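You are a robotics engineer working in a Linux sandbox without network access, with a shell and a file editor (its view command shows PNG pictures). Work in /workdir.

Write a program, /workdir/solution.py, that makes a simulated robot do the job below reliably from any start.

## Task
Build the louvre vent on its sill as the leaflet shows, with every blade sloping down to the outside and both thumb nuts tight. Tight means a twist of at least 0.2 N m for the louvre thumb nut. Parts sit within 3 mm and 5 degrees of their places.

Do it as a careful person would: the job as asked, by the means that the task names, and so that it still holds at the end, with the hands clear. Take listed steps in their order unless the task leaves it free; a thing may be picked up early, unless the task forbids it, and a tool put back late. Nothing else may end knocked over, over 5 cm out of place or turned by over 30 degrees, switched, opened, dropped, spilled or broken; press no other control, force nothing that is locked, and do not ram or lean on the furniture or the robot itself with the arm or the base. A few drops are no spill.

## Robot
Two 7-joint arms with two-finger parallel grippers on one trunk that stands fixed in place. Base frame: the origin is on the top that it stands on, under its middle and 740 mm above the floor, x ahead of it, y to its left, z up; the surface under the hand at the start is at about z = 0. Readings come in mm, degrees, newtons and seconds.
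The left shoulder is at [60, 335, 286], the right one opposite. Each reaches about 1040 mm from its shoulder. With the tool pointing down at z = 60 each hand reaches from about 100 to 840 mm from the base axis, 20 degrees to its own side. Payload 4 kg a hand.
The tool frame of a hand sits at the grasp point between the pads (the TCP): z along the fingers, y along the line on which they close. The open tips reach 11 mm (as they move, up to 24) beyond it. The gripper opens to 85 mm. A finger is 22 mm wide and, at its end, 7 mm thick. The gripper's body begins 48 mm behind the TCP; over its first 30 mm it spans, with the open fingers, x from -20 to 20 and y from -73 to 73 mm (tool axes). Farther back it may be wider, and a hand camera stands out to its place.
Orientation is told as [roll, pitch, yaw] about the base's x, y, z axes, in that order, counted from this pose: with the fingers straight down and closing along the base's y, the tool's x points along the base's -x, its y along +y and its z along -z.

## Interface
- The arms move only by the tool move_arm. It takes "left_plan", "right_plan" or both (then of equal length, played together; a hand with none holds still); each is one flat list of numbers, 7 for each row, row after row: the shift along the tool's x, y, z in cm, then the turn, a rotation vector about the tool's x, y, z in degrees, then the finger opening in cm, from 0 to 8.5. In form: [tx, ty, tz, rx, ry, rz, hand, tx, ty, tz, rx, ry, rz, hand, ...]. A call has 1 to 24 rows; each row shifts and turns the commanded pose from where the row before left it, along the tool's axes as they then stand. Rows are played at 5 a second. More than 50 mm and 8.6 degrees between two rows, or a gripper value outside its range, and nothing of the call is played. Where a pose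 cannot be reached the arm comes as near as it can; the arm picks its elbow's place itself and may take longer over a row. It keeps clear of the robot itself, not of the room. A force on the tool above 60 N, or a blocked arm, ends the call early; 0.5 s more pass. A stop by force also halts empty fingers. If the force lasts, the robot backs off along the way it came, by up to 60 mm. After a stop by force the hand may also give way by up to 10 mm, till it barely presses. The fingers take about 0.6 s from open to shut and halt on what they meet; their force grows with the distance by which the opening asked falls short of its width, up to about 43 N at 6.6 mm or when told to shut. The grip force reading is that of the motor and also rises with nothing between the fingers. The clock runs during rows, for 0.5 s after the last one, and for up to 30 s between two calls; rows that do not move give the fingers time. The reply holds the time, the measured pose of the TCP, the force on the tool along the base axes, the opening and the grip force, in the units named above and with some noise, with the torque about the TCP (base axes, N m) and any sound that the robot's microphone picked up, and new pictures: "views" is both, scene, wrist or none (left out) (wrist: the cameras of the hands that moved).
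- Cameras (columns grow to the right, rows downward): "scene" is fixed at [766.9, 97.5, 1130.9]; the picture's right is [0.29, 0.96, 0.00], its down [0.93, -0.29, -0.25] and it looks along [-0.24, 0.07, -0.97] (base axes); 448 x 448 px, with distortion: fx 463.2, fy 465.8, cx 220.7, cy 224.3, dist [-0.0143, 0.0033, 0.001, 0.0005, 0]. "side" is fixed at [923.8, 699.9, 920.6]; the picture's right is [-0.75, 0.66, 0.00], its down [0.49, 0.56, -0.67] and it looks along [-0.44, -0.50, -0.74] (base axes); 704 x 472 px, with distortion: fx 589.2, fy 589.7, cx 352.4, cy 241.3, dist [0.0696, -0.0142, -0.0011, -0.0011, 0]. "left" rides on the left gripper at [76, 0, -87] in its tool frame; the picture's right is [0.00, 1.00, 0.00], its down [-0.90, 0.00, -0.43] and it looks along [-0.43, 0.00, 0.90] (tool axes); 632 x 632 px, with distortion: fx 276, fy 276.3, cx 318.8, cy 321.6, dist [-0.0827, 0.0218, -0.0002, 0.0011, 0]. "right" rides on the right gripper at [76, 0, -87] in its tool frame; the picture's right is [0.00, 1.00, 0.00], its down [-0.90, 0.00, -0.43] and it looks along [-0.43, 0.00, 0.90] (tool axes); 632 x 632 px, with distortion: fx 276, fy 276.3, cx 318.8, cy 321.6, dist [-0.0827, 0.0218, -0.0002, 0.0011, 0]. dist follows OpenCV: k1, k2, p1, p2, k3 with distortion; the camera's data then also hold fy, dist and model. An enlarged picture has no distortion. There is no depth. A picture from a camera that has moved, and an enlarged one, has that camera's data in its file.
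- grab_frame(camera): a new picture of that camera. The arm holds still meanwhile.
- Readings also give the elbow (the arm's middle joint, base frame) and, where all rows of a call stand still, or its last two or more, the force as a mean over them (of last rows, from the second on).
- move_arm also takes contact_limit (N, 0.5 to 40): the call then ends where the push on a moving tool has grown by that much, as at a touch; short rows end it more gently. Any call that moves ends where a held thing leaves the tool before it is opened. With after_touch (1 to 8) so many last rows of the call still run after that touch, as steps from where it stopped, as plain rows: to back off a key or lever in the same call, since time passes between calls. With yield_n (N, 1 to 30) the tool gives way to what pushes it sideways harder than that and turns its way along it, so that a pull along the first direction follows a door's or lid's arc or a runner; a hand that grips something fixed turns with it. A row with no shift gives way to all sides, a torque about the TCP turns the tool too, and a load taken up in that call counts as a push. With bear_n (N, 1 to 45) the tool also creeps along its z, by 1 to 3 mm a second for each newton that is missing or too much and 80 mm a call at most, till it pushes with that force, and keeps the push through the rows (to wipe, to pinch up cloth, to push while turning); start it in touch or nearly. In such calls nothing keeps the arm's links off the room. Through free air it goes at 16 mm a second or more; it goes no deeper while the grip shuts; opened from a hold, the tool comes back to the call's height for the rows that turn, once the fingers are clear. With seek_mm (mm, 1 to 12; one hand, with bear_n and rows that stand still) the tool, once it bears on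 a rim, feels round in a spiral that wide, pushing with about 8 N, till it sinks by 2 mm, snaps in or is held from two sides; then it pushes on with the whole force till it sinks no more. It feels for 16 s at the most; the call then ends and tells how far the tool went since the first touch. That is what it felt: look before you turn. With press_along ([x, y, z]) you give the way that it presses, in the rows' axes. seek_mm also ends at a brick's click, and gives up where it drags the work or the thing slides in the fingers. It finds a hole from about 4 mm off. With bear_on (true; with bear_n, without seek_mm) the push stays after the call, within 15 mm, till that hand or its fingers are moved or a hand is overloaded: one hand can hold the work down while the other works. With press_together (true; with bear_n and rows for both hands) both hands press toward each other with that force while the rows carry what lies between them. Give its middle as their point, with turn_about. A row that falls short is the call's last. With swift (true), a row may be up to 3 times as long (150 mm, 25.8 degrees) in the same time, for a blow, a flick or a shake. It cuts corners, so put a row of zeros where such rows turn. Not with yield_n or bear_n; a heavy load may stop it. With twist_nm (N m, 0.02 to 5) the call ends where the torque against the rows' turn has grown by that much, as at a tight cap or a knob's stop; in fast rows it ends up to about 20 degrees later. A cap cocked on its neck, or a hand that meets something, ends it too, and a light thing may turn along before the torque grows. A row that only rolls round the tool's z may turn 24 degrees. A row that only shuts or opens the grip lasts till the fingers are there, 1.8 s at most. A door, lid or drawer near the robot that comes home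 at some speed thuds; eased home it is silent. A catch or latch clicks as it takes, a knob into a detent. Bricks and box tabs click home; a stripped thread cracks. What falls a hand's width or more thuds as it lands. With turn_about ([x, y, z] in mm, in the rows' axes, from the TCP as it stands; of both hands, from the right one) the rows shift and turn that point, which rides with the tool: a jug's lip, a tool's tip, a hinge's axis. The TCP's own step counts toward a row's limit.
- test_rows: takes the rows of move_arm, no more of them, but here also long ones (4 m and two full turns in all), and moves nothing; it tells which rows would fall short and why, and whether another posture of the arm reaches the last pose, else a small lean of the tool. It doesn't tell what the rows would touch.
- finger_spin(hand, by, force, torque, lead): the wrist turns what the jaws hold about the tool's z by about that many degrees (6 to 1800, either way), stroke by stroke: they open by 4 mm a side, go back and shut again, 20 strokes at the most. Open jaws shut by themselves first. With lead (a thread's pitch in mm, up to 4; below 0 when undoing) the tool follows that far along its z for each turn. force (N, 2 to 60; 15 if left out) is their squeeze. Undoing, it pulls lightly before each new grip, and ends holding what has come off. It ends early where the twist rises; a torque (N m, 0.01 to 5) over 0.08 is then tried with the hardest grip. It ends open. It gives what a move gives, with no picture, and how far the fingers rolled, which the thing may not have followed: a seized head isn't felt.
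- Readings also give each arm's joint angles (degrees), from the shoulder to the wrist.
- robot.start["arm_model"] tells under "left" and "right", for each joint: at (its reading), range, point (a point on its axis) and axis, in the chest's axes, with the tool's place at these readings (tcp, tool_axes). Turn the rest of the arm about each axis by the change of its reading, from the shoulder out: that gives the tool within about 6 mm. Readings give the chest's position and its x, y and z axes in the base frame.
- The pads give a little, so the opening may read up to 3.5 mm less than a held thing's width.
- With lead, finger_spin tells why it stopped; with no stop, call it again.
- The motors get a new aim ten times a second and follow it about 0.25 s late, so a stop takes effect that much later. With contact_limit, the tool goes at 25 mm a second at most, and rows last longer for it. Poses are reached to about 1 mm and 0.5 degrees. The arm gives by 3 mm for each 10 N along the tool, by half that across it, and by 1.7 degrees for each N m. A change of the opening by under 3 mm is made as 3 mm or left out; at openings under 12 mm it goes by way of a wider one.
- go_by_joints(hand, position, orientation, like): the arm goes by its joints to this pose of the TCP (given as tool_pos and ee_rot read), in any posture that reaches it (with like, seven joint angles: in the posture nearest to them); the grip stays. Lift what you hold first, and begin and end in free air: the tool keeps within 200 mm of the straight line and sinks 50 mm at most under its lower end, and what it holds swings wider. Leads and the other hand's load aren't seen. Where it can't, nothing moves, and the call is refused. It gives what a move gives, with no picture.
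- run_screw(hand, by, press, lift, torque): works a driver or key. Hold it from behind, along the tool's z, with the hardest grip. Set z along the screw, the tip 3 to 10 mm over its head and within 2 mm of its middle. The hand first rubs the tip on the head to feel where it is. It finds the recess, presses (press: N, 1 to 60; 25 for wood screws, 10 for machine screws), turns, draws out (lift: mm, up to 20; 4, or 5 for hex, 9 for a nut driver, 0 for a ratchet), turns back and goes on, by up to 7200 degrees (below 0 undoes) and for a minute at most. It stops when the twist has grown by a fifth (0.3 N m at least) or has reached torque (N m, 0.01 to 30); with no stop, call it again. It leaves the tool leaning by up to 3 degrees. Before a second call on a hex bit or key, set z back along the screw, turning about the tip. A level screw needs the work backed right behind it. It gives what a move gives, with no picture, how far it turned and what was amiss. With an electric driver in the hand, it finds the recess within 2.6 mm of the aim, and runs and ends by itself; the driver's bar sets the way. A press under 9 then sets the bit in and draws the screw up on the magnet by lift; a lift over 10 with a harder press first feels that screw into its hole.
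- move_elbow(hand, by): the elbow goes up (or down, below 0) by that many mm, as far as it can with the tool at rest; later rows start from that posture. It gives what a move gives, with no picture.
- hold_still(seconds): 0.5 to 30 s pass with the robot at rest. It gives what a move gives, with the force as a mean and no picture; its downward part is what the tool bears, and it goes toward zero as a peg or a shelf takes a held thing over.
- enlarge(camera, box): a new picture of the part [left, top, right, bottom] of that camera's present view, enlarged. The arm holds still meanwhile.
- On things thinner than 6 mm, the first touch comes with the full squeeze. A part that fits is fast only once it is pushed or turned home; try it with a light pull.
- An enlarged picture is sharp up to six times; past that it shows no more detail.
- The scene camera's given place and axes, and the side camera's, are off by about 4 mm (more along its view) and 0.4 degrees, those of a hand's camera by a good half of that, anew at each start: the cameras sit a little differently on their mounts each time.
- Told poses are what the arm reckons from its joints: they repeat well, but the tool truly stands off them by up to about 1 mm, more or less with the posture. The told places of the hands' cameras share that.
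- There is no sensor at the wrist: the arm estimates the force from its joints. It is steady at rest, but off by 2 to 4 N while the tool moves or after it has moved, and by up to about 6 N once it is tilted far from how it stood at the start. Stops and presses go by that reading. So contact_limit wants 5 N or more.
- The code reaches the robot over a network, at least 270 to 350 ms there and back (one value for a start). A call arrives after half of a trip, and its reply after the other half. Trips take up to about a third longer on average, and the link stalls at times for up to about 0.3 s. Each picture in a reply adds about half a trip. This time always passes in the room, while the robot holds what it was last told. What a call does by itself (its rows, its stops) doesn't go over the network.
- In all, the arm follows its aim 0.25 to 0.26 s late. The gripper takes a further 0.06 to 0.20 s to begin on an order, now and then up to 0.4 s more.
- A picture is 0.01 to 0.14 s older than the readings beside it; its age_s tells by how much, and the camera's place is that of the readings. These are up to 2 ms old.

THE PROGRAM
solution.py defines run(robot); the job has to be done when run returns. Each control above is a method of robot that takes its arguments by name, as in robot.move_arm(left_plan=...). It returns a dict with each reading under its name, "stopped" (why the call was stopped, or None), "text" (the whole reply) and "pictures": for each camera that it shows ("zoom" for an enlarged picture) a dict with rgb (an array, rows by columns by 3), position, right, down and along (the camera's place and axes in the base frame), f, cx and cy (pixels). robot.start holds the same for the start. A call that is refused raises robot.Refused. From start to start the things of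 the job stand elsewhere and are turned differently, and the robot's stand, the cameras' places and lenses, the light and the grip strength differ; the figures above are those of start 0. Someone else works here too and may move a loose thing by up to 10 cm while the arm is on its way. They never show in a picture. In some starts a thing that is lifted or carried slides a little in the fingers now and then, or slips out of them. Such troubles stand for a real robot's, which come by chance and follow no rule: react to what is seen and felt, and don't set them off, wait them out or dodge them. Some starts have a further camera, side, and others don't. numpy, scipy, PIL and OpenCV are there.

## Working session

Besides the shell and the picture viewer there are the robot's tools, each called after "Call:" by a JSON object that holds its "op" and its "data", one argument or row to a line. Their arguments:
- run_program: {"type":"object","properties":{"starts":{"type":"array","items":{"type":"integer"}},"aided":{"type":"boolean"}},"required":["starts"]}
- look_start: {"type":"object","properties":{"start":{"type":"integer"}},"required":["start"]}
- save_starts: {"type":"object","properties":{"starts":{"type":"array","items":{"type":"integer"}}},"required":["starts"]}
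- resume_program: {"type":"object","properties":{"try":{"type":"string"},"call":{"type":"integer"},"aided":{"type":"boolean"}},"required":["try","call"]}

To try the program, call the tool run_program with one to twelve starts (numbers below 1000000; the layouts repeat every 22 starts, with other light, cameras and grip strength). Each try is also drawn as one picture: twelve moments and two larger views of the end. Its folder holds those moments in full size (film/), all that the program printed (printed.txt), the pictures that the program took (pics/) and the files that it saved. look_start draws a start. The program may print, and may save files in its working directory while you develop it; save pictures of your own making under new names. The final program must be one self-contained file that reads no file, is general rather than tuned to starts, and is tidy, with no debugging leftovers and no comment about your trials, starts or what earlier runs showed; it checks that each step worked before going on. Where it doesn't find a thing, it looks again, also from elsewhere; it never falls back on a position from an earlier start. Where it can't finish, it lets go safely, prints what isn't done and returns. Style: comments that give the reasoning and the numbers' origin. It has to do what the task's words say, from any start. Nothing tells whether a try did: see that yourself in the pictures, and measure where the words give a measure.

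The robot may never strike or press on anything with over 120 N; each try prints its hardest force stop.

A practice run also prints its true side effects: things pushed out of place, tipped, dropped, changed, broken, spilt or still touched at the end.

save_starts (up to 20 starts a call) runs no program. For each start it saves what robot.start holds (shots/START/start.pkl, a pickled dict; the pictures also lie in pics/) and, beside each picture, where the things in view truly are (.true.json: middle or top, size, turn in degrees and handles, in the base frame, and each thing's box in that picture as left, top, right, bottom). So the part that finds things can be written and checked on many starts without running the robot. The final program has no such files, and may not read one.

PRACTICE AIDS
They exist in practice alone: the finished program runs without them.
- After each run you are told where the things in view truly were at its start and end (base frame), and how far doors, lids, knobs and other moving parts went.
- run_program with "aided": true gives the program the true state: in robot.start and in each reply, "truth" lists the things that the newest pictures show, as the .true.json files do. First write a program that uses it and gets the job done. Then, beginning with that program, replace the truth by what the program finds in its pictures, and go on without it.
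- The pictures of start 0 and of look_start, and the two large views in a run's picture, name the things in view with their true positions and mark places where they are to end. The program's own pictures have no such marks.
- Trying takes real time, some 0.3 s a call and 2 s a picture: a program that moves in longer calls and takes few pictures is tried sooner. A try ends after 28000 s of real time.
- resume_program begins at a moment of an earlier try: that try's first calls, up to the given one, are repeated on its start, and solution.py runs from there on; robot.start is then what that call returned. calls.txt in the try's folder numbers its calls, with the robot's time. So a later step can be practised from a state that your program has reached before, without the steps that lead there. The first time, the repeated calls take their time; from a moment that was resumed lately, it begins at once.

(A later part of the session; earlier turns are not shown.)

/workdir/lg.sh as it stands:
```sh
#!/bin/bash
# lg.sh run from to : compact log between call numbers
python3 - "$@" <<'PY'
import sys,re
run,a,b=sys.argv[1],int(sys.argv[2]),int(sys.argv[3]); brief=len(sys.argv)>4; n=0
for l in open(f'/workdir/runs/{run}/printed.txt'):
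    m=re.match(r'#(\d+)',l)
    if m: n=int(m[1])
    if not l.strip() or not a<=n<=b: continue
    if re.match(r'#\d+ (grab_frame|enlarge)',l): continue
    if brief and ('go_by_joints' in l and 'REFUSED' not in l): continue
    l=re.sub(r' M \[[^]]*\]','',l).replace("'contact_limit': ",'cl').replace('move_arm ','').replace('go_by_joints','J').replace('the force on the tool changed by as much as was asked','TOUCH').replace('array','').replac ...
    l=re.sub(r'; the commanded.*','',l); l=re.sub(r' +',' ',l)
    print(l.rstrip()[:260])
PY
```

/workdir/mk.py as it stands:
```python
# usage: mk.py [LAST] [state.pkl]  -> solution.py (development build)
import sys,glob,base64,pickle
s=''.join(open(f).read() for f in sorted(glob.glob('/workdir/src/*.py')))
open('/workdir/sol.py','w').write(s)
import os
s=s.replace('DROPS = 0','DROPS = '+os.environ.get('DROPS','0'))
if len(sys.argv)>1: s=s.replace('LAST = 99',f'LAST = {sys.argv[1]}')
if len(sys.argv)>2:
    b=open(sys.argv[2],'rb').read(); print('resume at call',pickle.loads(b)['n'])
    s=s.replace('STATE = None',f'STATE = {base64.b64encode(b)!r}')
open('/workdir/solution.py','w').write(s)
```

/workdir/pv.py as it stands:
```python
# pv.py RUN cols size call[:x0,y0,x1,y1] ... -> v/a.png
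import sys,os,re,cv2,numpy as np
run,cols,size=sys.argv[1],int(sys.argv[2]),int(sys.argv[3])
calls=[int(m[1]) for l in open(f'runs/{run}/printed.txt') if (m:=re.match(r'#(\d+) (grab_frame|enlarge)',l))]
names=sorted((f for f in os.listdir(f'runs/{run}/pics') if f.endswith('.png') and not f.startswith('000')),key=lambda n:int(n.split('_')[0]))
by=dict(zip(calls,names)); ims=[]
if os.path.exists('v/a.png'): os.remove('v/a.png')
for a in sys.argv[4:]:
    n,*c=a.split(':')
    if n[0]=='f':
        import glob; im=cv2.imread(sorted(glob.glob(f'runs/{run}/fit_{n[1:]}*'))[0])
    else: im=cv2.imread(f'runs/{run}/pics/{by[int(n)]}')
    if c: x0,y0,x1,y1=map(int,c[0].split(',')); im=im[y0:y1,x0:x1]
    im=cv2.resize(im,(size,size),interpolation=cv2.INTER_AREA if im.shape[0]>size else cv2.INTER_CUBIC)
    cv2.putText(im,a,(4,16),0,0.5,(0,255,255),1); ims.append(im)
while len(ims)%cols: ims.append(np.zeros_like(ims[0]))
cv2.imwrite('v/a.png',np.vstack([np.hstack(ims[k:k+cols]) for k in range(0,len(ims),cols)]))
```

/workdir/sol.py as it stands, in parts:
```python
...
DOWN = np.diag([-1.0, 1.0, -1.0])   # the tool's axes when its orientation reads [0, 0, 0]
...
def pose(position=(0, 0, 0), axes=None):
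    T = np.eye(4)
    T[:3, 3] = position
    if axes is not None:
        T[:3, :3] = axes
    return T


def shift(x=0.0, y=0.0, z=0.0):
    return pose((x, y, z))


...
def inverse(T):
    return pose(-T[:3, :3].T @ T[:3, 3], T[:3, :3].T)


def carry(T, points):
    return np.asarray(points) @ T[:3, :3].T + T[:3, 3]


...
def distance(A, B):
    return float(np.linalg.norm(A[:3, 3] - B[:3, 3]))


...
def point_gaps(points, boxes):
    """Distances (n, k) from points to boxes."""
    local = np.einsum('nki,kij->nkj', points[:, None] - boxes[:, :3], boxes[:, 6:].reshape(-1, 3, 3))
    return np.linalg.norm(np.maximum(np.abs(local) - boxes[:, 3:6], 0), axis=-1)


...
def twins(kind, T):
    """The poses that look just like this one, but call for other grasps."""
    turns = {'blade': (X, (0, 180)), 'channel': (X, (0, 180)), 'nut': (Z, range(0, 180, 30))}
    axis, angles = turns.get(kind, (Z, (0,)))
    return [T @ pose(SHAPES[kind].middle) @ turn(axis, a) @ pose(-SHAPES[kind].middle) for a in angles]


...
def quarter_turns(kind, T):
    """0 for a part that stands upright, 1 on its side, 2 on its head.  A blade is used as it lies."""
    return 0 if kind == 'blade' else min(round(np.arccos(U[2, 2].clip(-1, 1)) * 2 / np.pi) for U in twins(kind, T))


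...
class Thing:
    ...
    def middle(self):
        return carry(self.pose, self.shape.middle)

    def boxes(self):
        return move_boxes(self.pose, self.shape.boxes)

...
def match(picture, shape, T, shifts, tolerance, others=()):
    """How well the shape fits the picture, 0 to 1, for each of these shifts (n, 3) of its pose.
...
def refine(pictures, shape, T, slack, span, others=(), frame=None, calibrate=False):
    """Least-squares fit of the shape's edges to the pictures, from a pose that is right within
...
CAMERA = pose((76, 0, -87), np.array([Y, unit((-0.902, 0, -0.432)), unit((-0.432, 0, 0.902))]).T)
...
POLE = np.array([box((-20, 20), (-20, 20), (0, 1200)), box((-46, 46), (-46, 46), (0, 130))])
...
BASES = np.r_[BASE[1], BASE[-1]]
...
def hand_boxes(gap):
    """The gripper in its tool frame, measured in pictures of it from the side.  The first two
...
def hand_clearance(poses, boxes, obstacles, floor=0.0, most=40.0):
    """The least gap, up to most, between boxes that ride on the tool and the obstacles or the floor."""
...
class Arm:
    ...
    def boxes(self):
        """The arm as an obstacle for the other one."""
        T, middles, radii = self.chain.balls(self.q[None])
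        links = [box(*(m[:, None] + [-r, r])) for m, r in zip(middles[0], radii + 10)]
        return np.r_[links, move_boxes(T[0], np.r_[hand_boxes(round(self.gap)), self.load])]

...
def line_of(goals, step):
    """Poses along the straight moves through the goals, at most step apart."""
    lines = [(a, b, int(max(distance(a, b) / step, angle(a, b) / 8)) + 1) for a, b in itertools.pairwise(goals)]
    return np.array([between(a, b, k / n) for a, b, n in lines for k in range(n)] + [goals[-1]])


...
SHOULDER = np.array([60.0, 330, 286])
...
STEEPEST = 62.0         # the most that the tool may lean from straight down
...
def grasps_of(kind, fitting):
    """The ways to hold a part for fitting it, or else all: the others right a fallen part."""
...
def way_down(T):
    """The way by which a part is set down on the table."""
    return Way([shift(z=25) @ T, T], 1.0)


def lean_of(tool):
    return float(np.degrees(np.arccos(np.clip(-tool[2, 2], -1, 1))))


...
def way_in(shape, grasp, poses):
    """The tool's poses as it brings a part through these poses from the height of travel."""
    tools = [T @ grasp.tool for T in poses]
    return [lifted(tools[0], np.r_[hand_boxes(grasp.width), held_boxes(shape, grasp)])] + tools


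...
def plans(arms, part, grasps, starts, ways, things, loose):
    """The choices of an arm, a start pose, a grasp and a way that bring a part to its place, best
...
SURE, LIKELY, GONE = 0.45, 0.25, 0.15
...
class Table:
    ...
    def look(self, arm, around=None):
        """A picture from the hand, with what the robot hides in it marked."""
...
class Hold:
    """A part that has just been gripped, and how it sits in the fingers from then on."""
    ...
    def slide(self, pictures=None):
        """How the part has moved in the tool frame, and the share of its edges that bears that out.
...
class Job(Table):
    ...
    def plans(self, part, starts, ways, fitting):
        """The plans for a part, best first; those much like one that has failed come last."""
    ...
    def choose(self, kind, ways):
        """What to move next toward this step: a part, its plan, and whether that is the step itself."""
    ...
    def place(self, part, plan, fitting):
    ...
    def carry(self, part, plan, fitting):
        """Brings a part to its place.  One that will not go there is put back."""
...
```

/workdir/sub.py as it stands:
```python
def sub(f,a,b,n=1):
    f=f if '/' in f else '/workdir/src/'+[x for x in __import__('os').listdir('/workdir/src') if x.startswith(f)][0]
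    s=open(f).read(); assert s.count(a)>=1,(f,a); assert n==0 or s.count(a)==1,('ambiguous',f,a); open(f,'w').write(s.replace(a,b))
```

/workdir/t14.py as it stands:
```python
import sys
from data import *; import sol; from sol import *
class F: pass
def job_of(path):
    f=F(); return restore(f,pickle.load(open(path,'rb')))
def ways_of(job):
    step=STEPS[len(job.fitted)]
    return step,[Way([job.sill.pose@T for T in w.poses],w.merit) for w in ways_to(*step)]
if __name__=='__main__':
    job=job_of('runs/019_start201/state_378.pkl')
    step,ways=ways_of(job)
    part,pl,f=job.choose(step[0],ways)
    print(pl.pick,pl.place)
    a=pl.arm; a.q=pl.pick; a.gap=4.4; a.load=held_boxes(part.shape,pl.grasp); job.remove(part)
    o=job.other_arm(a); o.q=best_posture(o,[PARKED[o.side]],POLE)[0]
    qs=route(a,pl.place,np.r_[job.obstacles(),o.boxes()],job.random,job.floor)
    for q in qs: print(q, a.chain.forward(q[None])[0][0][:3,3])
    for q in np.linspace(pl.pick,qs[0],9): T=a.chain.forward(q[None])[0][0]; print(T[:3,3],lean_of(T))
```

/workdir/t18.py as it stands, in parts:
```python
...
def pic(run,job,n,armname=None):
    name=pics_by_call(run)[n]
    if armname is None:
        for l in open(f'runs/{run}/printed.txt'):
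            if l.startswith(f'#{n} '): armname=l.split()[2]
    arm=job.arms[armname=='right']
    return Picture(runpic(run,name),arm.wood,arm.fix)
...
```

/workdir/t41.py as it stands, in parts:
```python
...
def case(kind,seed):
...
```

```bash
cd /workdir; ./lg.sh 031_start895 310 375 | cut -c1-200; echo; ./lg.sh 031_start896 184 224 | cut -c1-200; grep -h REFUSED runs/031*/printed.txt | grep -v "^\[" | cut -c1-250
```

```text
#310 1019s J right {'dq': 13} [116.9,-655.2,380.4] [-0.2,0.1,179.9] F [1.2,1.3,-0.8] gap 56.4 0.0
#311 1023s J left {'dq': 1} [477.0,489.5,347.1] [-1.1,-0.9,156.7] F [0.0,1.6,1.0] gap 46.8 0.0
#312 1026s J left {'dq': 2} [497.4,-5.8,282.5] [0.0,-0.2,133.9] F [0.6,1.9,-0.6] gap 46.8 0.1
 locate blade 0.84 1.0 [-0.45 0.99 0. -0. -0. -0.02]
#314 1034s left {cl14} [496.9,-5.4,112.0] [0.2,0.1,134.4] F [-1.3,1.7,0.1] gap 20.7 0.1
 locate blade 0.8 0.99 [-0.43 0.15 0. 0. -0. -0.06]
#316 1038s left {cl14} [496.8,-5.8,57.8] [0.0,0.1,134.0] F [-1.0,1.4,1.6] gap 20.7 0.0
#317 1039s left {} [496.9,-5.8,58.0] [-0.1,0.2,134.1] F [-0.8,1.5,1.9] gap 4.5 39.7
 gauge [ 0. 0.24 0. -0.1 0. 0.1 ]
 held blade 2 0.95 [-1.92 0.17 -2.46 -0.01 2.1 -0.13]
#320 1050s left {cl14} [496.5,-5.7,283.6] [-0.1,0.2,134.1] F [0.7,1.6,0.0] gap 4.5 39.8
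#321 1052s J left {'dq': 0} [418.2,-73.2,316.2] [-16.4,-6.3,134.4] F [1.0,-0.1,2.3] gap 4.5 39.6
#322 1054s J left {'dq': 2} [331.3,-137.0,274.7] [-35.0,0.1,135.2] F [-1.0,-0.9,-0.2] gap 4.5 39.3
 frame 0.83 [-0.29 0.25 -0.17 0.13 0. 0.06]
 held blade 2 0.89 [ 0.66 -0.38 4.26 0.03 -5.37 0.24]
blade: it has slid in the fingers
#326 1057s J left {'dq': 2} [331.3,-137.0,274.9] [-34.9,0.1,135.2] F [-0.7,-1.0,-0.3] gap 4.5 39.5
 frame 0.83 [-0.34 0.3 -0.13 0.13 0.01 0.06]
 held blade 2 0.89 [ 0.8 -0.37 4.32 0.02 -5.62 0.22]
blade: it has slid in the fingers
#330 1061s J left {'dq': 1} [418.8,-72.7,316.2] [-16.5,-6.3,134.9] F [-2.1,-1.7,1.9] gap 4.5 39.5
#331 1063s J left {'dq': 2} [497.2,-5.5,283.0] [0.0,0.0,134.1] F [-0.1,0.1,0.2] gap 4.5 39.9
 held blade 2 0.89 [ 1.08 -0.35 4.54 0.02 -6.13 0.21]
#335 1074s left {cl14} [495.4,-4.2,87.1] [0.1,6.0,134.2] F [0.2,2.1,0.7] gap 4.5 39.2
#336 1077s left {cl8} [496.3,-5.5,73.2] [-0.1,6.6,134.1] F [-0.3,1.3,-0.7] gap 4.5 40.2 stopped in row 14 (left hand): TOUCH
blade: it meets something on its way down
#337 1079s left {cl14} [494.7,-3.5,88.3] [-0.1,6.6,134.2] F [-0.8,0.1,-1.0] gap 4.5 39.8
#338 1087s left {cl14} [496.7,-4.5,282.8] [0.1,0.1,134.3] F [-0.8,0.5,-1.4] gap 4.5 40.2
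#339 1088s J left {'dq': 2} [497.2,-5.3,282.6] [0.2,0.1,134.3] F [-0.8,1.7,-0.3] gap 4.5 39.5
 held blade 2 0.87 [ 0.4 -0.26 5.75 0.02 -7.38 0.15]
#343 1099s left {cl14} [496.0,-4.3,88.2] [-0.2,7.3,133.9] F [-1.3,-0.2,1.3] gap 4.5 39.4
#344 1103s left {cl8} [497.2,-5.2,69.9] [-0.1,7.8,133.9] F [1.9,0.7,0.9] gap 4.5 39.2 stopped in row 17 (left hand): TOUCH
blade: it meets something on its way down
#345 1104s left {cl8} [496.8,-4.6,69.8] [-0.1,7.9,133.9] F [2.2,-0.1,1.0] gap 4.5 39.5 stopped in row 1 (left hand): TOUCH
#346 1106s left {} [496.7,-4.5,69.8] [-0.1,7.9,133.9] F [2.3,0.3,1.2] gap 20.7 0.1
#347 1107s left {cl14} [496.7,-4.5,69.8] [-0.1,7.9,133.9] F [2.2,0.3,1.3] gap 20.7 0.1
#348 1108s left {cl14} [496.5,-4.9,89.2] [0.0,7.4,134.3] F [1.5,1.3,-1.9] gap 20.7 0.1
#349 1117s left {cl14} [497.1,-5.0,282.6] [0.3,0.0,134.4] F [0.8,2.5,0.3] gap 20.7 0.0
setback: the blade did not get to its place
=== fitted 11 at call 349
#350 1119s J left {'dq': 3} [451.8,38.3,293.0] [0.1,7.9,134.9] F [0.9,2.1,-0.1] gap 20.7 0.0
#352 1129s J left {'dq': 1} [475.8,61.3,290.9] [-7.1,-18.9,-44.6] F [1.2,1.9,0.2] gap 20.7 0.1
#354 1136s J left {'dq': 2} [437.8,54.7,277.9] [9.5,13.2,-179.0] F [1.0,-0.6,0.4] gap 20.7 0.0
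#355 1143s J left {'dq': 2} [412.4,38.0,283.2] [-19.8,-11.8,45.6] F [-2.1,-0.8,-0.4] gap 20.7 0.1
#357 1151s J left {'dq': 1} [517.1,61.5,291.3] [7.3,-18.8,-135.9] F [0.8,2.5,-1.1] gap 20.7 0.0
 hunt blade [(0.18,[692.0,-68.0,2.0]),(0.54,[498.0,-7.0,30.0]),(0.35,[527.0,-37.0,30.0])]
#359 1163s J left {'dq': 3} [452.9,37.0,293.7] [0.0,8.2,135.1] F [0.1,1.4,0.9] gap 20.7 0.1
#361 1173s J left {'dq': 2} [476.9,60.9,291.9] [-7.2,-19.0,-44.4] F [1.9,3.3,-0.4] gap 20.7 0.0
#363 1180s J left {'dq': 2} [438.9,54.6,279.1] [9.6,13.3,-178.7] F [-0.1,1.1,0.4] gap 20.7 0.2
#364 1187s J left {'dq': 4} [413.4,37.2,283.9] [-19.8,-12.1,45.7] F [0.8,0.4,0.5] gap 20.7 0.0
#366 1195s J left {'dq': 0} [518.5,61.0,291.7] [7.6,-19.0,-136.0] F [3.6,3.3,-1.1] gap 20.7 0.0
 identify blade [0.1,0.47,0.28,0.27,0.2,0.19,0.47] 0.77 [497.87 -7.26 30.91] [ 0.69 -0.72 0. ] [-0.01 -0.01 1. ]
=== fitted 11 at call 367
 PLAN ('blade',0,3) blade True left 0.68 lean 1.05 35.0 [497.87 -7.26 30.91]
#368 1208s J left {'dq': 2} [497.2,-7.1,283.0] [-1.0,0.3,134.2] F [-0.3,0.8,0.7] gap 20.7 0.2
 locate blade 0.84 1.0 [ 0.74 0.43 -0.01 0. 0. 0.06]
#370 1216s left {cl14} [498.9,-6.9,112.4] [-1.0,0.2,133.7] F [1.0,1.7,0.9] gap 20.7 0.1
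 locate blade 0.78 0.98 [-0.11 -0.01 0. -0. -0. -0.04]
#372 1220s left {cl14} [498.6,-7.0,58.4] [-1.1,-0.1,134.1] F [1.0,1.1,-0.4] gap 20.7 0.1
#373 1221s left {} [498.4,-7.2,58.4] [-1.0,0.0,134.0] F [0.5,0.6,0.2] gap 4.5 39.5
 gauge [-0. -0.47 -0. -0.04 -0. 0.02]
 held blade 2 0.95 [-0.85 0.09 -1.12 -0. 1.03 -0.07]

 locate blade 0.87 1.0 [-1.6 0.01 0. -0. -0. -0.11]
#185 716s left {cl14} [422.1,-22.0,112.0] [-0.1,-0.3,122.3] F [-0.2,0.9,1.8] gap 20.4 0.0
 locate blade 0.81 1.0 [-0.32 0.05 0. -0. -0. 0.03]
#187 719s left {cl14} [422.3,-21.9,57.5] [0.0,0.0,122.8] F [-0.3,0.6,2.2] gap 20.4 0.0
#188 721s left {} [422.4,-22.1,58.0] [0.0,0.1,122.8] F [-0.7,0.7,2.7] gap 4.4 32.9
 gauge [ 0. 0.06 0. 0. -0. 0.39]
 held blade 2 1.0 [-0.57 0.06 -0.01 -0. 0.57 -0. ]
#191 731s left {cl14} [422.6,-21.5,283.3] [0.0,0.1,122.8] F [-0.2,-0.2,-0.8] gap 4.4 32.5
#192 736s J left {'dq': 2} [383.4,-74.5,368.7] [6.9,-16.0,36.5] F [-0.7,1.0,0.6] gap 4.4 32.8
#193 740s J left {'dq': 3} [330.0,-136.7,274.7] [34.9,-0.1,-44.8] F [-0.1,1.4,0.8] gap 4.4 32.7
 frame 0.84 [-0.31 -0.38 -0.35 -0.02 -0.01 -0.02]
 held blade 2 0.97 [-0.07 -0.04 0.11 0. 0.58 -0.02]
#197 748s left {cl14} [329.8,-136.0,146.2] [34.9,-0.1,-45.7] F [0.2,1.7,1.3] gap 4.4 32.6
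 held blade 2 0.94 [ 1.08 -0.07 2.6 0. -1.93 0.08]
#200 751s left {cl8} [330.4,-136.2,130.3] [35.3,-0.3,-45.2] F [0.5,0.7,1.6] gap 4.4 32.7
 held blade 2 1.0 [ 1.93 -0.04 3.19 0. -1.46 0.01]
#203 754s left {cl8} [329.6,-137.7,113.7] [35.3,0.0,-45.0] F [-0.8,-1.5,5.6] gap 4.4 32.6
 held blade 2 1.0 [ 2.15 -0.03 2.68 0.01 -1.59 0.15]
#206 757s left {cl8} [328.1,-139.6,111.4] [35.3,-0.2,-45.1] F [0.8,0.6,2.8] gap 4.4 32.4 stopped in row 5 (left hand): TOUCH
blade: it does not get down to its ledges
#207 759s left {cl14} [330.6,-136.4,146.3] [35.2,-0.4,-45.2] F [-0.5,1.2,0.4] gap 4.4 32.6
#208 765s left {cl14} [330.6,-136.0,274.6] [34.7,-0.2,-44.7] F [-0.3,1.4,-0.6] gap 4.4 33.0
#209 766s J left {'dq': 3} [329.5,-136.5,274.2] [34.8,-0.2,-45.2] F [-0.4,0.6,1.1] gap 4.4 32.4
 frame 0.83 [-0.24 -0.58 -0.31 -0.02 -0. -0.02]
 held blade 2 0.87 [ 0.48 -0.09 2.77 0. -2.15 0.06]
blade: it has slid in the fingers
#213 772s J left {'dq': 1} [381.4,-74.7,369.3] [7.1,-16.1,35.8] F [0.3,0.9,-0.8] gap 4.4 33.0
#214 777s J left {'dq': 0} [421.4,-21.0,282.2] [0.1,-0.2,122.4] F [1.6,0.3,1.0] gap 4.4 32.5
 held blade 2 0.85 [ 0.38 -0.09 3.42 0. -1.89 0.09]
#218 787s left {cl14} [422.9,-21.7,86.8] [0.1,2.1,122.4] F [0.1,-1.3,0.5] gap 4.4 33.0
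#219 792s left {cl8} [422.9,-23.2,64.2] [-0.3,1.8,122.8] F [0.3,-1.9,6.2] gap 4.4 32.2
 at seat [-1.81 0.25 2.5 -0.31 -0.19 0.31]
#220 793s left {} [422.7,-22.8,64.0] [-0.3,1.8,122.7] F [-0.1,0.8,-0.2] gap 20.7 0.1
#221 796s left {cl14} [422.8,-22.6,95.1] [-0.3,1.9,122.7] F [0.7,1.5,-1.0] gap 20.7 0.0
#222 803s left {cl14} [422.0,-23.2,259.0] [-0.3,1.8,122.8] F [0.3,0.5,-0.9] gap 20.7 0.1
setback: the blade did not get to its place
=== fitted 5 at call 222
=== fitted 5 at call 222
 PLAN ('blade',0,1) blade True left 0.65 lean 0.0 35.0 [422.43 -23.03 30.5 ]
#223 806s J left {'dq': 2} [422.6,-22.7,282.7] [-0.2,0.1,122.2] F [1.0,-0.1,0.8] gap 20.7 0.1
 locate blade 0.87 1.0 [-1.08 -0.62 0. -0. -0. 0.14]
REFUSED go_by_joints it found no way there; nothing moved {'position': [554.0, -203.0, 306.0], 'like': [48.0, 35.0, 1.0, 69.0, 3.0, 40.0, -2.0]}
REFUSED go_by_joints it found no way there; nothing moved {'position': [413.0, -201.0, 264.0], 'like': [61.0, 25.0, -0.0, 97.0, 29.0, 22.0, 140.0]}
REFUSED go_by_joints it found no way there; nothing moved {'position': [529.0, -156.0, 304.0], 'like': [47.0, 28.0, 1.0, 82.0, 2.0, 34.0, -2.0]}
```

```bash
cd /workdir; python3 pv.py 031_start895 4 375 f319_0 f319_1 f325_0 f325_1 f334_0 f334_1 f342_0 f342_1; cp v/a.png v/b.png;  python3 pv.py 031_start896 4 375 f190_0 f190_1 f196_0 f196_1 f199_0 f199_1 f205_0 f205_1; python3 -c "
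import cv2,numpy as np
cv2.imwrite('v/a.png',np.vstack([cv2.imread('v/b.png'),cv2.imread('v/a.png')]))"
```

```text
(no output)
```

View /workdir/v/a.png

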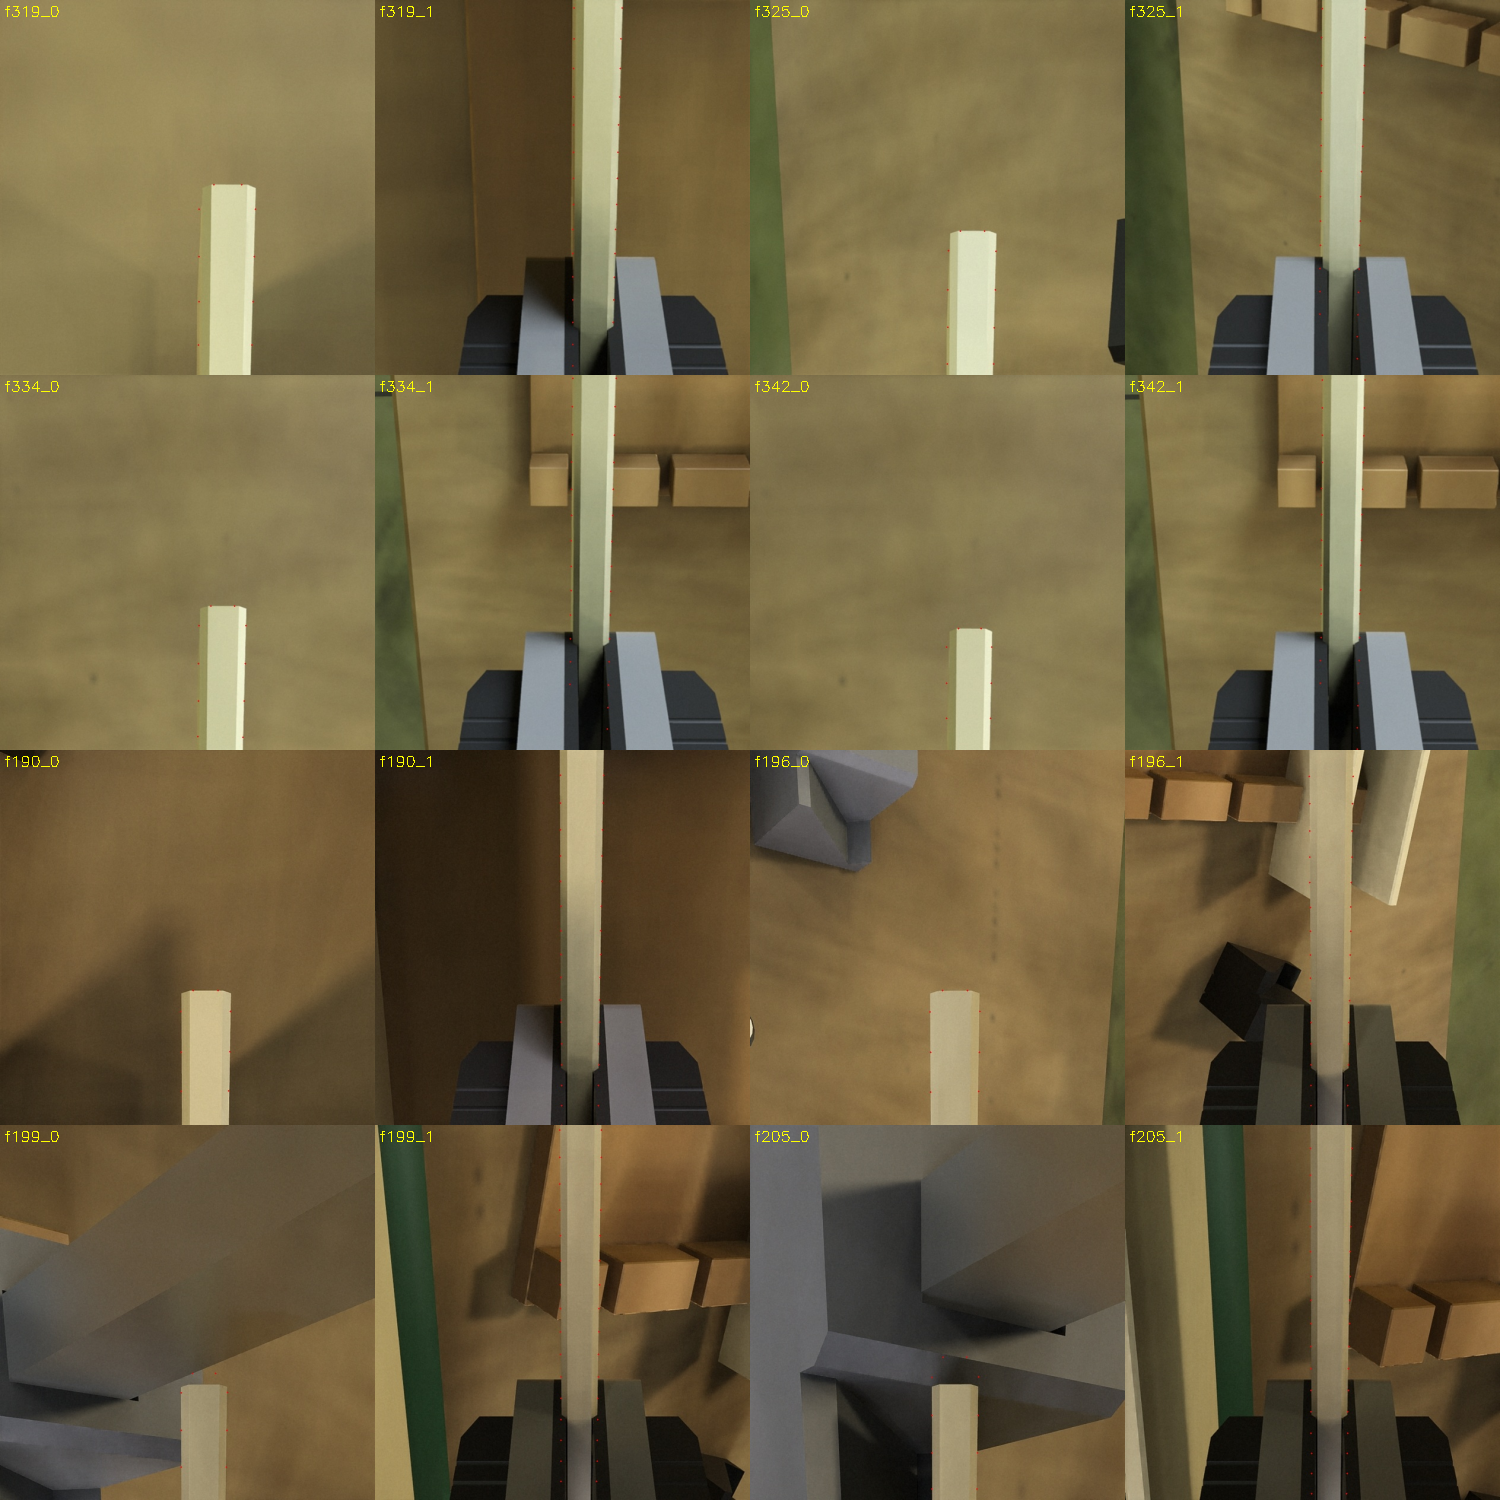

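```bash
cd /workdir; python3 - <<'E'
from sub import sub
sub('g_', '''            fits = [refine(pictures, shape, tool @ self.seems, (3, 0.5, 2, 0.3, 3, 0.3), span, fingers, tool) for span in (0.8, 4)]
''', '''            fits = [refine(pictures, shape, tool @ shift(z=out) @ self.seems, (3, 0.5, 2, 0.3, 3, 0.3), span, fingers, tool)
                    for out, span in ((0, 0.8), (0, 4), (6, 4), (11, 4), (16, 4))]
''')
sub('e_', "3.5 - abs(lean) / 6.5, 1 - abs(x) / 100 - abs(lean) / 50)", "3.5 - abs(lean) / 6.5, (1 - abs(x) / 100) * (1 - abs(lean) / 40))")
sub('g_', '''                for spot in [None] * (other.kind == 'blade') + spots:
                    stands = [T for quarters in range(quarter_turns(other.kind, other.pose) + 1) for T in self.stands(other, spot, quarters)]
                    plan = next(self.plans(other, [other.pose], [way_down(T) for T in stands if distance(T, other.pose) > 30], False), None)
                    if plan:
                        return other, plan
''', '''                ways = [way_down(T)._replace(merit=0.9 ** k) for k, spot in enumerate([None] * (other.kind == 'blade') + spots)
                        for quarters in range(quarter_turns(other.kind, other.pose) + 1)
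                        for T in self.stands(other, spot, quarters) if distance(T, other.pose) > 30]
                plan = next(self.plans(other, [other.pose], ways, False), None)
                if plan:
                    return other, plan
''')
sub('g_', "                ways = [way_down(T)._replace(merit=0.9 ** k)", "                aside = [way_down(T)._replace(merit=0.9 ** k)")
sub('g_', '''                        for quarters in range(quarter_turns(other.kind, other.pose) + 1)
                        for T in self.stands(other, spot, quarters) if distance(T, other.pose) > 30]
                plan = next(self.plans(other, [other.pose], ways, False), None)''', '''                         for quarters in range(quarter_turns(other.kind, other.pose) + 1)
                         for T in self.stands(other, spot, quarters) if distance(T, other.pose) > 30]
                plan = next(self.plans(other, [other.pose], aside, False), None)''')
sub('f_', '''                on_table = (np.linalg.norm((self.spots - place)[:, :2], axis=1).min() < 250
                            and point_gaps(place[None], np.r_[POLE, BASES]).min() > 5)
                if score > LIKELY - 0.05 and on_table and not any(k == part.kind and np.linalg.norm(place - p) < 25 for k, p in tried):
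''', '''                # What rolls may get far, but far from the other things it takes a better match to be worth a look.
                least = LIKELY + (0.05 if np.linalg.norm((self.spots - place)[:, :2], axis=1).min() > 250 else -0.05)
                if score > least and within_reach(place) and not any(k == part.kind and np.linalg.norm(place - p) < 25 for k, p in tried):
''')
sub('f_', '''class Table:
''', '''def within_reach(place):
    """Whether a part could lie at this place and a hand could take it there."""
    far = np.linalg.norm(np.array([place[0], abs(place[1])]) - SHOULDER[:2])
    return place[0] > -150 and far < 830 and point_gaps(place[None], np.r_[POLE, BASES]).min() > 5


class Table:
''')
E
python3 mk.py; cat > t43.py <<'E'
from t18 import *
import time,glob
def trial(run,before,g,later):
    job=job_of(sorted(f for f in glob.glob(f'runs/{run}/state_*.pkl') if int(f[-7:-4])<before)[-1])
    step,ways=ways_of(job); part,plan,fit=job.choose(step[0],ways); arm=plan.arm; part.pose=plan.start
    sol.debug=lambda *a,**k:None
    def feed(*ns):
        ps=[pic(run,job,n,arm.name) for n in ns]; arm.tool=ps[0].told@inverse(CAMERA)
        # zooms are turned; use the logged full pose instead
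        return ps
    for l in open(f'runs/{run}/printed.txt'): pass
    def tool_at(n):
        last=None
        for l in open(f'runs/{run}/printed.txt'):
            m=re.match(r'#(\d+) \d+s \w+ \w+ \{.*?\} (\[.*?\]) (\[.*?\])',l)
            if m and int(m[1])<n: last=m
        return pose(eval(last[2]),Rotation.from_euler('xyz',eval(last[3]),degrees=True).as_matrix()@DOWN)
    def setup(n):
        ps=[pic(run,job,k,arm.name) for k in (n-1,n)]; T=tool_at(n); T[:3,3]=carry(ps[0].told,-CAMERA[:3,3]@CAMERA[:3,:3]); arm.tool=T
        it=iter(ps); arm.picture=lambda around=None: next(it)
    setup(g); h=Hold(arm,part,plan.grasp)
    for n in later: setup(n); print(n,end=''); h.slide()
trial('031_start895',312,319,(325,329,334,342))
trial('031_start896',184,190,(196,199,202,205,212,217))
trial('027_start672',245,252,(258,261,264,270,276))
E
python3 t43.py
```

```text
    gauge [-0.75  1.29  0.   -0.1  -0.    0.02]
    held blade 5 0.95 [-1.77  0.27 -2.46 -0.01  2.06 -0.13]
325    held blade 5 0.95 [ 0.14 -0.37  7.29  0.03 -2.83  0.14]
329    held blade 5 0.95 [ 0.25 -0.37  7.57  0.03 -2.92  0.14]
334    held blade 5 0.89 [ 1.12 -0.44  4.54  0.02 -6.02  0.21]
342    held blade 5 0.87 [-0.39 -0.29  9.48  0.02 -4.08  0.01]
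    gauge [-1.75  0.12  0.    0.   -0.    0.31]
    held blade 5 1.0 [-0.39  0.05  0.   -0.    0.56  0.  ]
196    held blade 5 0.97 [-0.13 -0.03  0.22  0.    0.53 -0.03]
199    held blade 5 0.95 [-0.03  0.01  5.68 -0.   -0.05  0.02]
202    held blade 5 1.0 [ 1.77  0.03  2.95 -0.   -1.58 -0.01]
205    held blade 5 1.0 [ 2.1  -0.02  2.69  0.01 -1.41  0.13]
212    held blade 5 0.92 [ 0.47 -0.09  2.52  0.   -2.27  0.05]
217    held blade 5 1.0 [ 4.45  0.56 21.44 -0.07 -2.28  0.06]
    gauge [ 1.   0.2  0.  -0.   0.  -0.2]
    held blade 5 1.0 [ 0.01  0.55 -1.04 -0.03 -0.08 -0.16]
258    held blade 5 1.0 [ 0.    0.18 -0.6  -0.01 -0.08 -0.02]
261    held blade 5 1.0 [-0.09 -0.29  0.74 -0.08  0.    0.3 ]
264    held blade 5 0.98 [-0.07 -0.37 -3.61 -0.37 -5.91  0.42]
270    held blade 5 1.0 [ 0.    0.06 -0.6  -0.01 -0.07  0.06]
276    held blade 5 0.96 [-0.12 -0.23 -4.62 -0.42 -6.35  0.33]
```

```bash
cd /workdir; python3 - <<'E'
from sub import sub
sub('g_', '''            fits = [refine(pictures, shape, tool @ shift(z=out) @ self.seems, (3, 0.5, 2, 0.3, 3, 0.3), span, fingers, tool)
                    for out, span in ((0, 0.8), (0, 4), (6, 4), (11, 4), (16, 4))]
''','''            fits = [refine(pictures, shape, tool @ self.seems, (3, 0.5, 2, 0.3, 3, 0.3), span, fingers, tool) for span in (0.8, 4)]
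''')
E
python3 mk.py 99 runs/031_start887/state_687.pkl; grep "BAD" f_he.txt f_ho.txt | cut -c1-200; cat > t44.py <<'E'
from t41 import *
kind,seed=sys.argv[1],int(sys.argv[2])
run,k,job,part,ways=case(kind,seed)
S=job.sill.pose
print(run,k,'in sill frame',carry(inverse(S),part.middle()),(inverse(S)@part.pose)[:3,:3].T.round(2))
print([(t.kind,carry(inverse(S),t.middle()).round()) for t in job.things if t not in job.fitted and t is not part])
obstacles = np.concatenate([POLE] + [t.boxes() for t in job.things if t is not part])
n=0
for T in twins(part.kind,part.pose):
    for g in grasps_of(part.kind,False):
        l=lean_of(T@g.tool)
        if l<STEEPEST:
            tools=way_in(part.shape,g,[T]); poses=line_of(tools,14); boxes=hand_boxes(g.opening); pads=np.r_[boxes[:2],hand_boxes(g.width)[:2]]
            ob=np.r_[obstacles,BASES]
            print('  ',g.width,'lean',round(l),'table',hand_clearance(poses,pads,()).min().round(1),'pads',hand_clearance(poses,pads,ob,-np.inf,10).min().round(1),'rest',hand_clearance(poses,boxes[2:],ob,0,22).min().round(1))
E
python3 t44.py holder 10 | awk 'NR<6 || !s[$0]++' | head -50;  python3 t44.py head 18 | awk 'NR<6 || !s[$0]++' | head -40
```

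```text
resume at call 687
f_he.txt:18 026_start443 14 BAD [124. 240.   6.] [-0. -0. -1.] tbl [] 1
f_ho.txt:10 026_start457 10 BAD [ 457. -125.   16.] [-1. -0. -0.] tbl [] 1
026_start457 10 in sill frame [-81.26 -85.71  15.76] [[-0.    0.    1.  ]
 [-0.76  0.65 -0.  ]
 [-0.65 -0.76  0.  ]]
[('sill', array([ 0., -3., 99.])), ('leaflet', array([-337.,  283.,  131.])), ('rack', array([  26., -177.,   31.])), ('blade', array([  30., -228.,   31.])), ('channel', array([-182.,   86.,   80.])), ('channel', array([175., 142.,  80.])), ('head', array([389., -93.,   6.])), ('nut', array([-376.,  -29.,    8.])), ('nut', array([-402., -158.,    8.]))]
   40 lean 60 table -3.5 pads -9.2 rest -18.0
   40 lean 60 table -3.5 pads -9.2 rest -1.2
   40 lean 55 table -3.6 pads -9.2 rest -6.8
   40 lean 55 table -3.6 pads -9.2 rest -0.9
   40 lean 50 table -3.6 pads -9.2 rest -0.4
   40 lean 45 table -3.4 pads -9.1 rest 0.5
   40 lean 40 table -3.2 pads -9.1 rest 2.0
   40 lean 35 table -2.9 pads -9.1 rest 4.9
   40 lean 30 table -2.4 pads -9.1 rest 7.6
   40 lean 25 table -1.9 pads -9.1 rest 10.2
   40 lean 20 table -1.3 pads -9.1 rest 12.5
   40 lean 15 table -0.6 pads -9.1 rest 14.7
   40 lean 10 table 0.2 pads -9.1 rest 14.2
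   40 lean 10 table 0.2 pads -9.1 rest 13.8
   40 lean 5 table 1.1 pads -9.1 rest 9.6
   40 lean 5 table 1.1 pads -9.1 rest 4.2
   40 lean 0 table 2.0 pads -9.1 rest 5.9
   40 lean 0 table 2.0 pads -9.1 rest -5.6
   40 lean 60 table 3.5 pads -9.1 rest -11.0
   40 lean 60 table 3.5 pads -9.1 rest 1.8
   40 lean 45 table 4.2 pads -9.1 rest 6.6
   40 lean 30 table 5.7 pads -9.1 rest 15.7
   40 lean 15 table 7.8 pads -9.1 rest 18.0
   40 lean 0 table 10.5 pads -9.1 rest 4.4
   40 lean 0 table 10.5 pads -9.1 rest -0.7
   40 lean 15 table 7.8 pads -9.1 rest -15.3
   40 lean 15 table 7.8 pads -9.1 rest -21.6
   40 lean 30 table 5.7 pads -9.1 rest -25.2
   40 lean 30 table 5.7 pads -9.1 rest -32.4
   40 lean 45 table 4.2 pads -8.3 rest -37.6
   40 lean 45 table 4.2 pads -8.3 rest -42.6
   40 lean 60 table 3.5 pads -6.9 rest -42.9
   40 lean 60 table 3.5 pads -6.9 rest -40.5
026_start443 14 in sill frame [ 412.46 -108.7     6.05] [[-0.19 -0.98  0.  ]
 [ 0.98 -0.19 -0.  ]
 [ 0.    0.    1.  ]]
[('sill', array([ 0., -3., 99.])), ('leaflet', array([-310.,  182.,  131.])), ('rack', array([ -34., -154.,   31.])), ('nut', array([-323., -186.,    8.])), ('nut', array([-397.,  -33.,    8.]))]
   52 lean 0 table 2.5 pads 10.0 rest -14.4
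   52 lean 15 table 2.0 pads 10.0 rest -9.1
   52 lean 15 table 2.0 pads 10.0 rest -14.4
   52 lean 0 table 2.5 pads 10.0 rest -11.3
   52 lean 15 table 2.0 pads 10.0 rest -14.3
   52 lean 15 table 2.0 pads 10.0 rest -7.1
   52 lean 0 table 2.5 pads 10.0 rest -14.3
   52 lean 15 table 2.0 pads 10.0 rest -11.9
   52 lean 30 table 1.5 pads 10.0 rest -10.2
   52 lean 30 table 1.5 pads 10.0 rest -8.4
   52 lean 0 table 2.5 pads 10.0 rest -4.6
   52 lean 15 table 2.0 pads 10.0 rest 4.8
   52 lean 30 table 1.5 pads 10.0 rest 16.1
   52 lean 30 table 1.5 pads 10.0 rest -14.4
   52 lean 0 table 2.5 pads 10.0 rest -2.5
   52 lean 15 table 2.0 pads 10.0 rest -9.9
   52 lean 15 table 2.0 pads 10.0 rest 11.5
   52 lean 30 table 1.5 pads 10.0 rest -13.1
   52 lean 30 table 1.5 pads 10.0 rest 22.0
```

Call:
{"op": "resume_program", "data": {
  "try": "031_start887",
  "call": 687
}}

```text
start 887: the program ran to its end; ended at 3469 s after 177 calls; force stops 0; side effects: none; picture: runs/032_start887/film.png
truly, at the start (base frame, mm): blade holder middle [247.0, -159.0, 20.0], turned 47.0 degrees; blade holder middle [479.0, 93.0, 20.0], turned 46.0 degrees; louvre blade middle [384.0, -38.0, 31.0], turned 63.0 degrees; blade holder middle [214.0, -247.0, 20.0], turned 27.0 degrees; blade holder middle [569.0, 142.0, 20.0], turned 29.0 degrees; louvre blade middle [352.0, -22.0, 31.0], turned 63.0 degrees; blade holder middle [168.0, -109.0, 20.0], turned 71.0 degrees; blade holder middle [417.0, 126.0, 20.0], turned 52.0 degrees; louvre blade middle [321.0, -7.0, 31.0], turned 63.0 degrees; blade holder middle [64.0, -196.0, 20.0], turned 45.0 degrees; blade holder middle [462.0, 177.0, 20.0], turned 38.0 degrees; louvre blade middle [290.0, 9.0, 31.0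], turned 63.0 degrees; louvre head middle [499.0, 322.0, 6.0], turned 147.0 degrees; jamb channel middle [54.0, -95.0, 80.0], turned 37.0 degrees; jamb channel middle [391.0, 253.0, 80.0], turned -115.0 degrees; louvre thumb nut middle [144.0, -275.0, 8.0], turned 17.0 degrees
truly, at the end (base frame, mm): blade holder middle [151.0, 9.0, 80.0], turned 45.0 degrees; blade holder middle [301.0, 160.0, 120.0], turned 45.0 degrees; louvre blade middle [226.0, 85.0, 161.0], turned 45.0 degrees; blade holder middle [151.0, 9.0, 40.0], turned 45.0 degrees; blade holder middle [301.0, 160.0, 40.0], turned 45.0 degrees; louvre blade middle [226.0, 85.0, 121.0], turned 45.0 degrees; blade holder middle [151.0, 9.0, 120.0], turned 45.0 degrees; blade holder middle [301.0, 160.0, 80.0], turned 45.0 degrees; louvre blade middle [226.0, 85.0, 81.0], turned 45.0 degrees; blade holder middle [151.0, 10.0, 160.0], turned 45.0 degrees; blade holder middle [301.0, 160.0, 160.0], turned 45.0 degrees; louvre blade middle [226.0, 85.0, 41.0], turned 45.0 degrees; louvre head middle [226.0, 84.0, 179.0], turned 45.0 degrees; jamb channel middle [303.0, 161.0, 100.0], turned -135.0 degrees; jamb channel middle [150.0, 8.0, 100.0], turned 45.0 degrees; louvre thumb nut middle [147.0, 6.0, 193.0], turned -49.0 degrees
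                                                                                                                                                                                                                                                                                                                                                                                                                                                                                                                                                                                                                                                                                                                                                                                                                                                                                                                                                                                                                                                                                                                                                                                                                                                                                                                                                                                                                                                                                                                                                                                                                                                                                                                                                                                                                                                                                                                                                                                                                                                                                                                                                                                                                                                                                                                                                                                                                                                                                                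                                
[748] setback: the nut is not where it was wall 1503 cpu 83 MB 230
```

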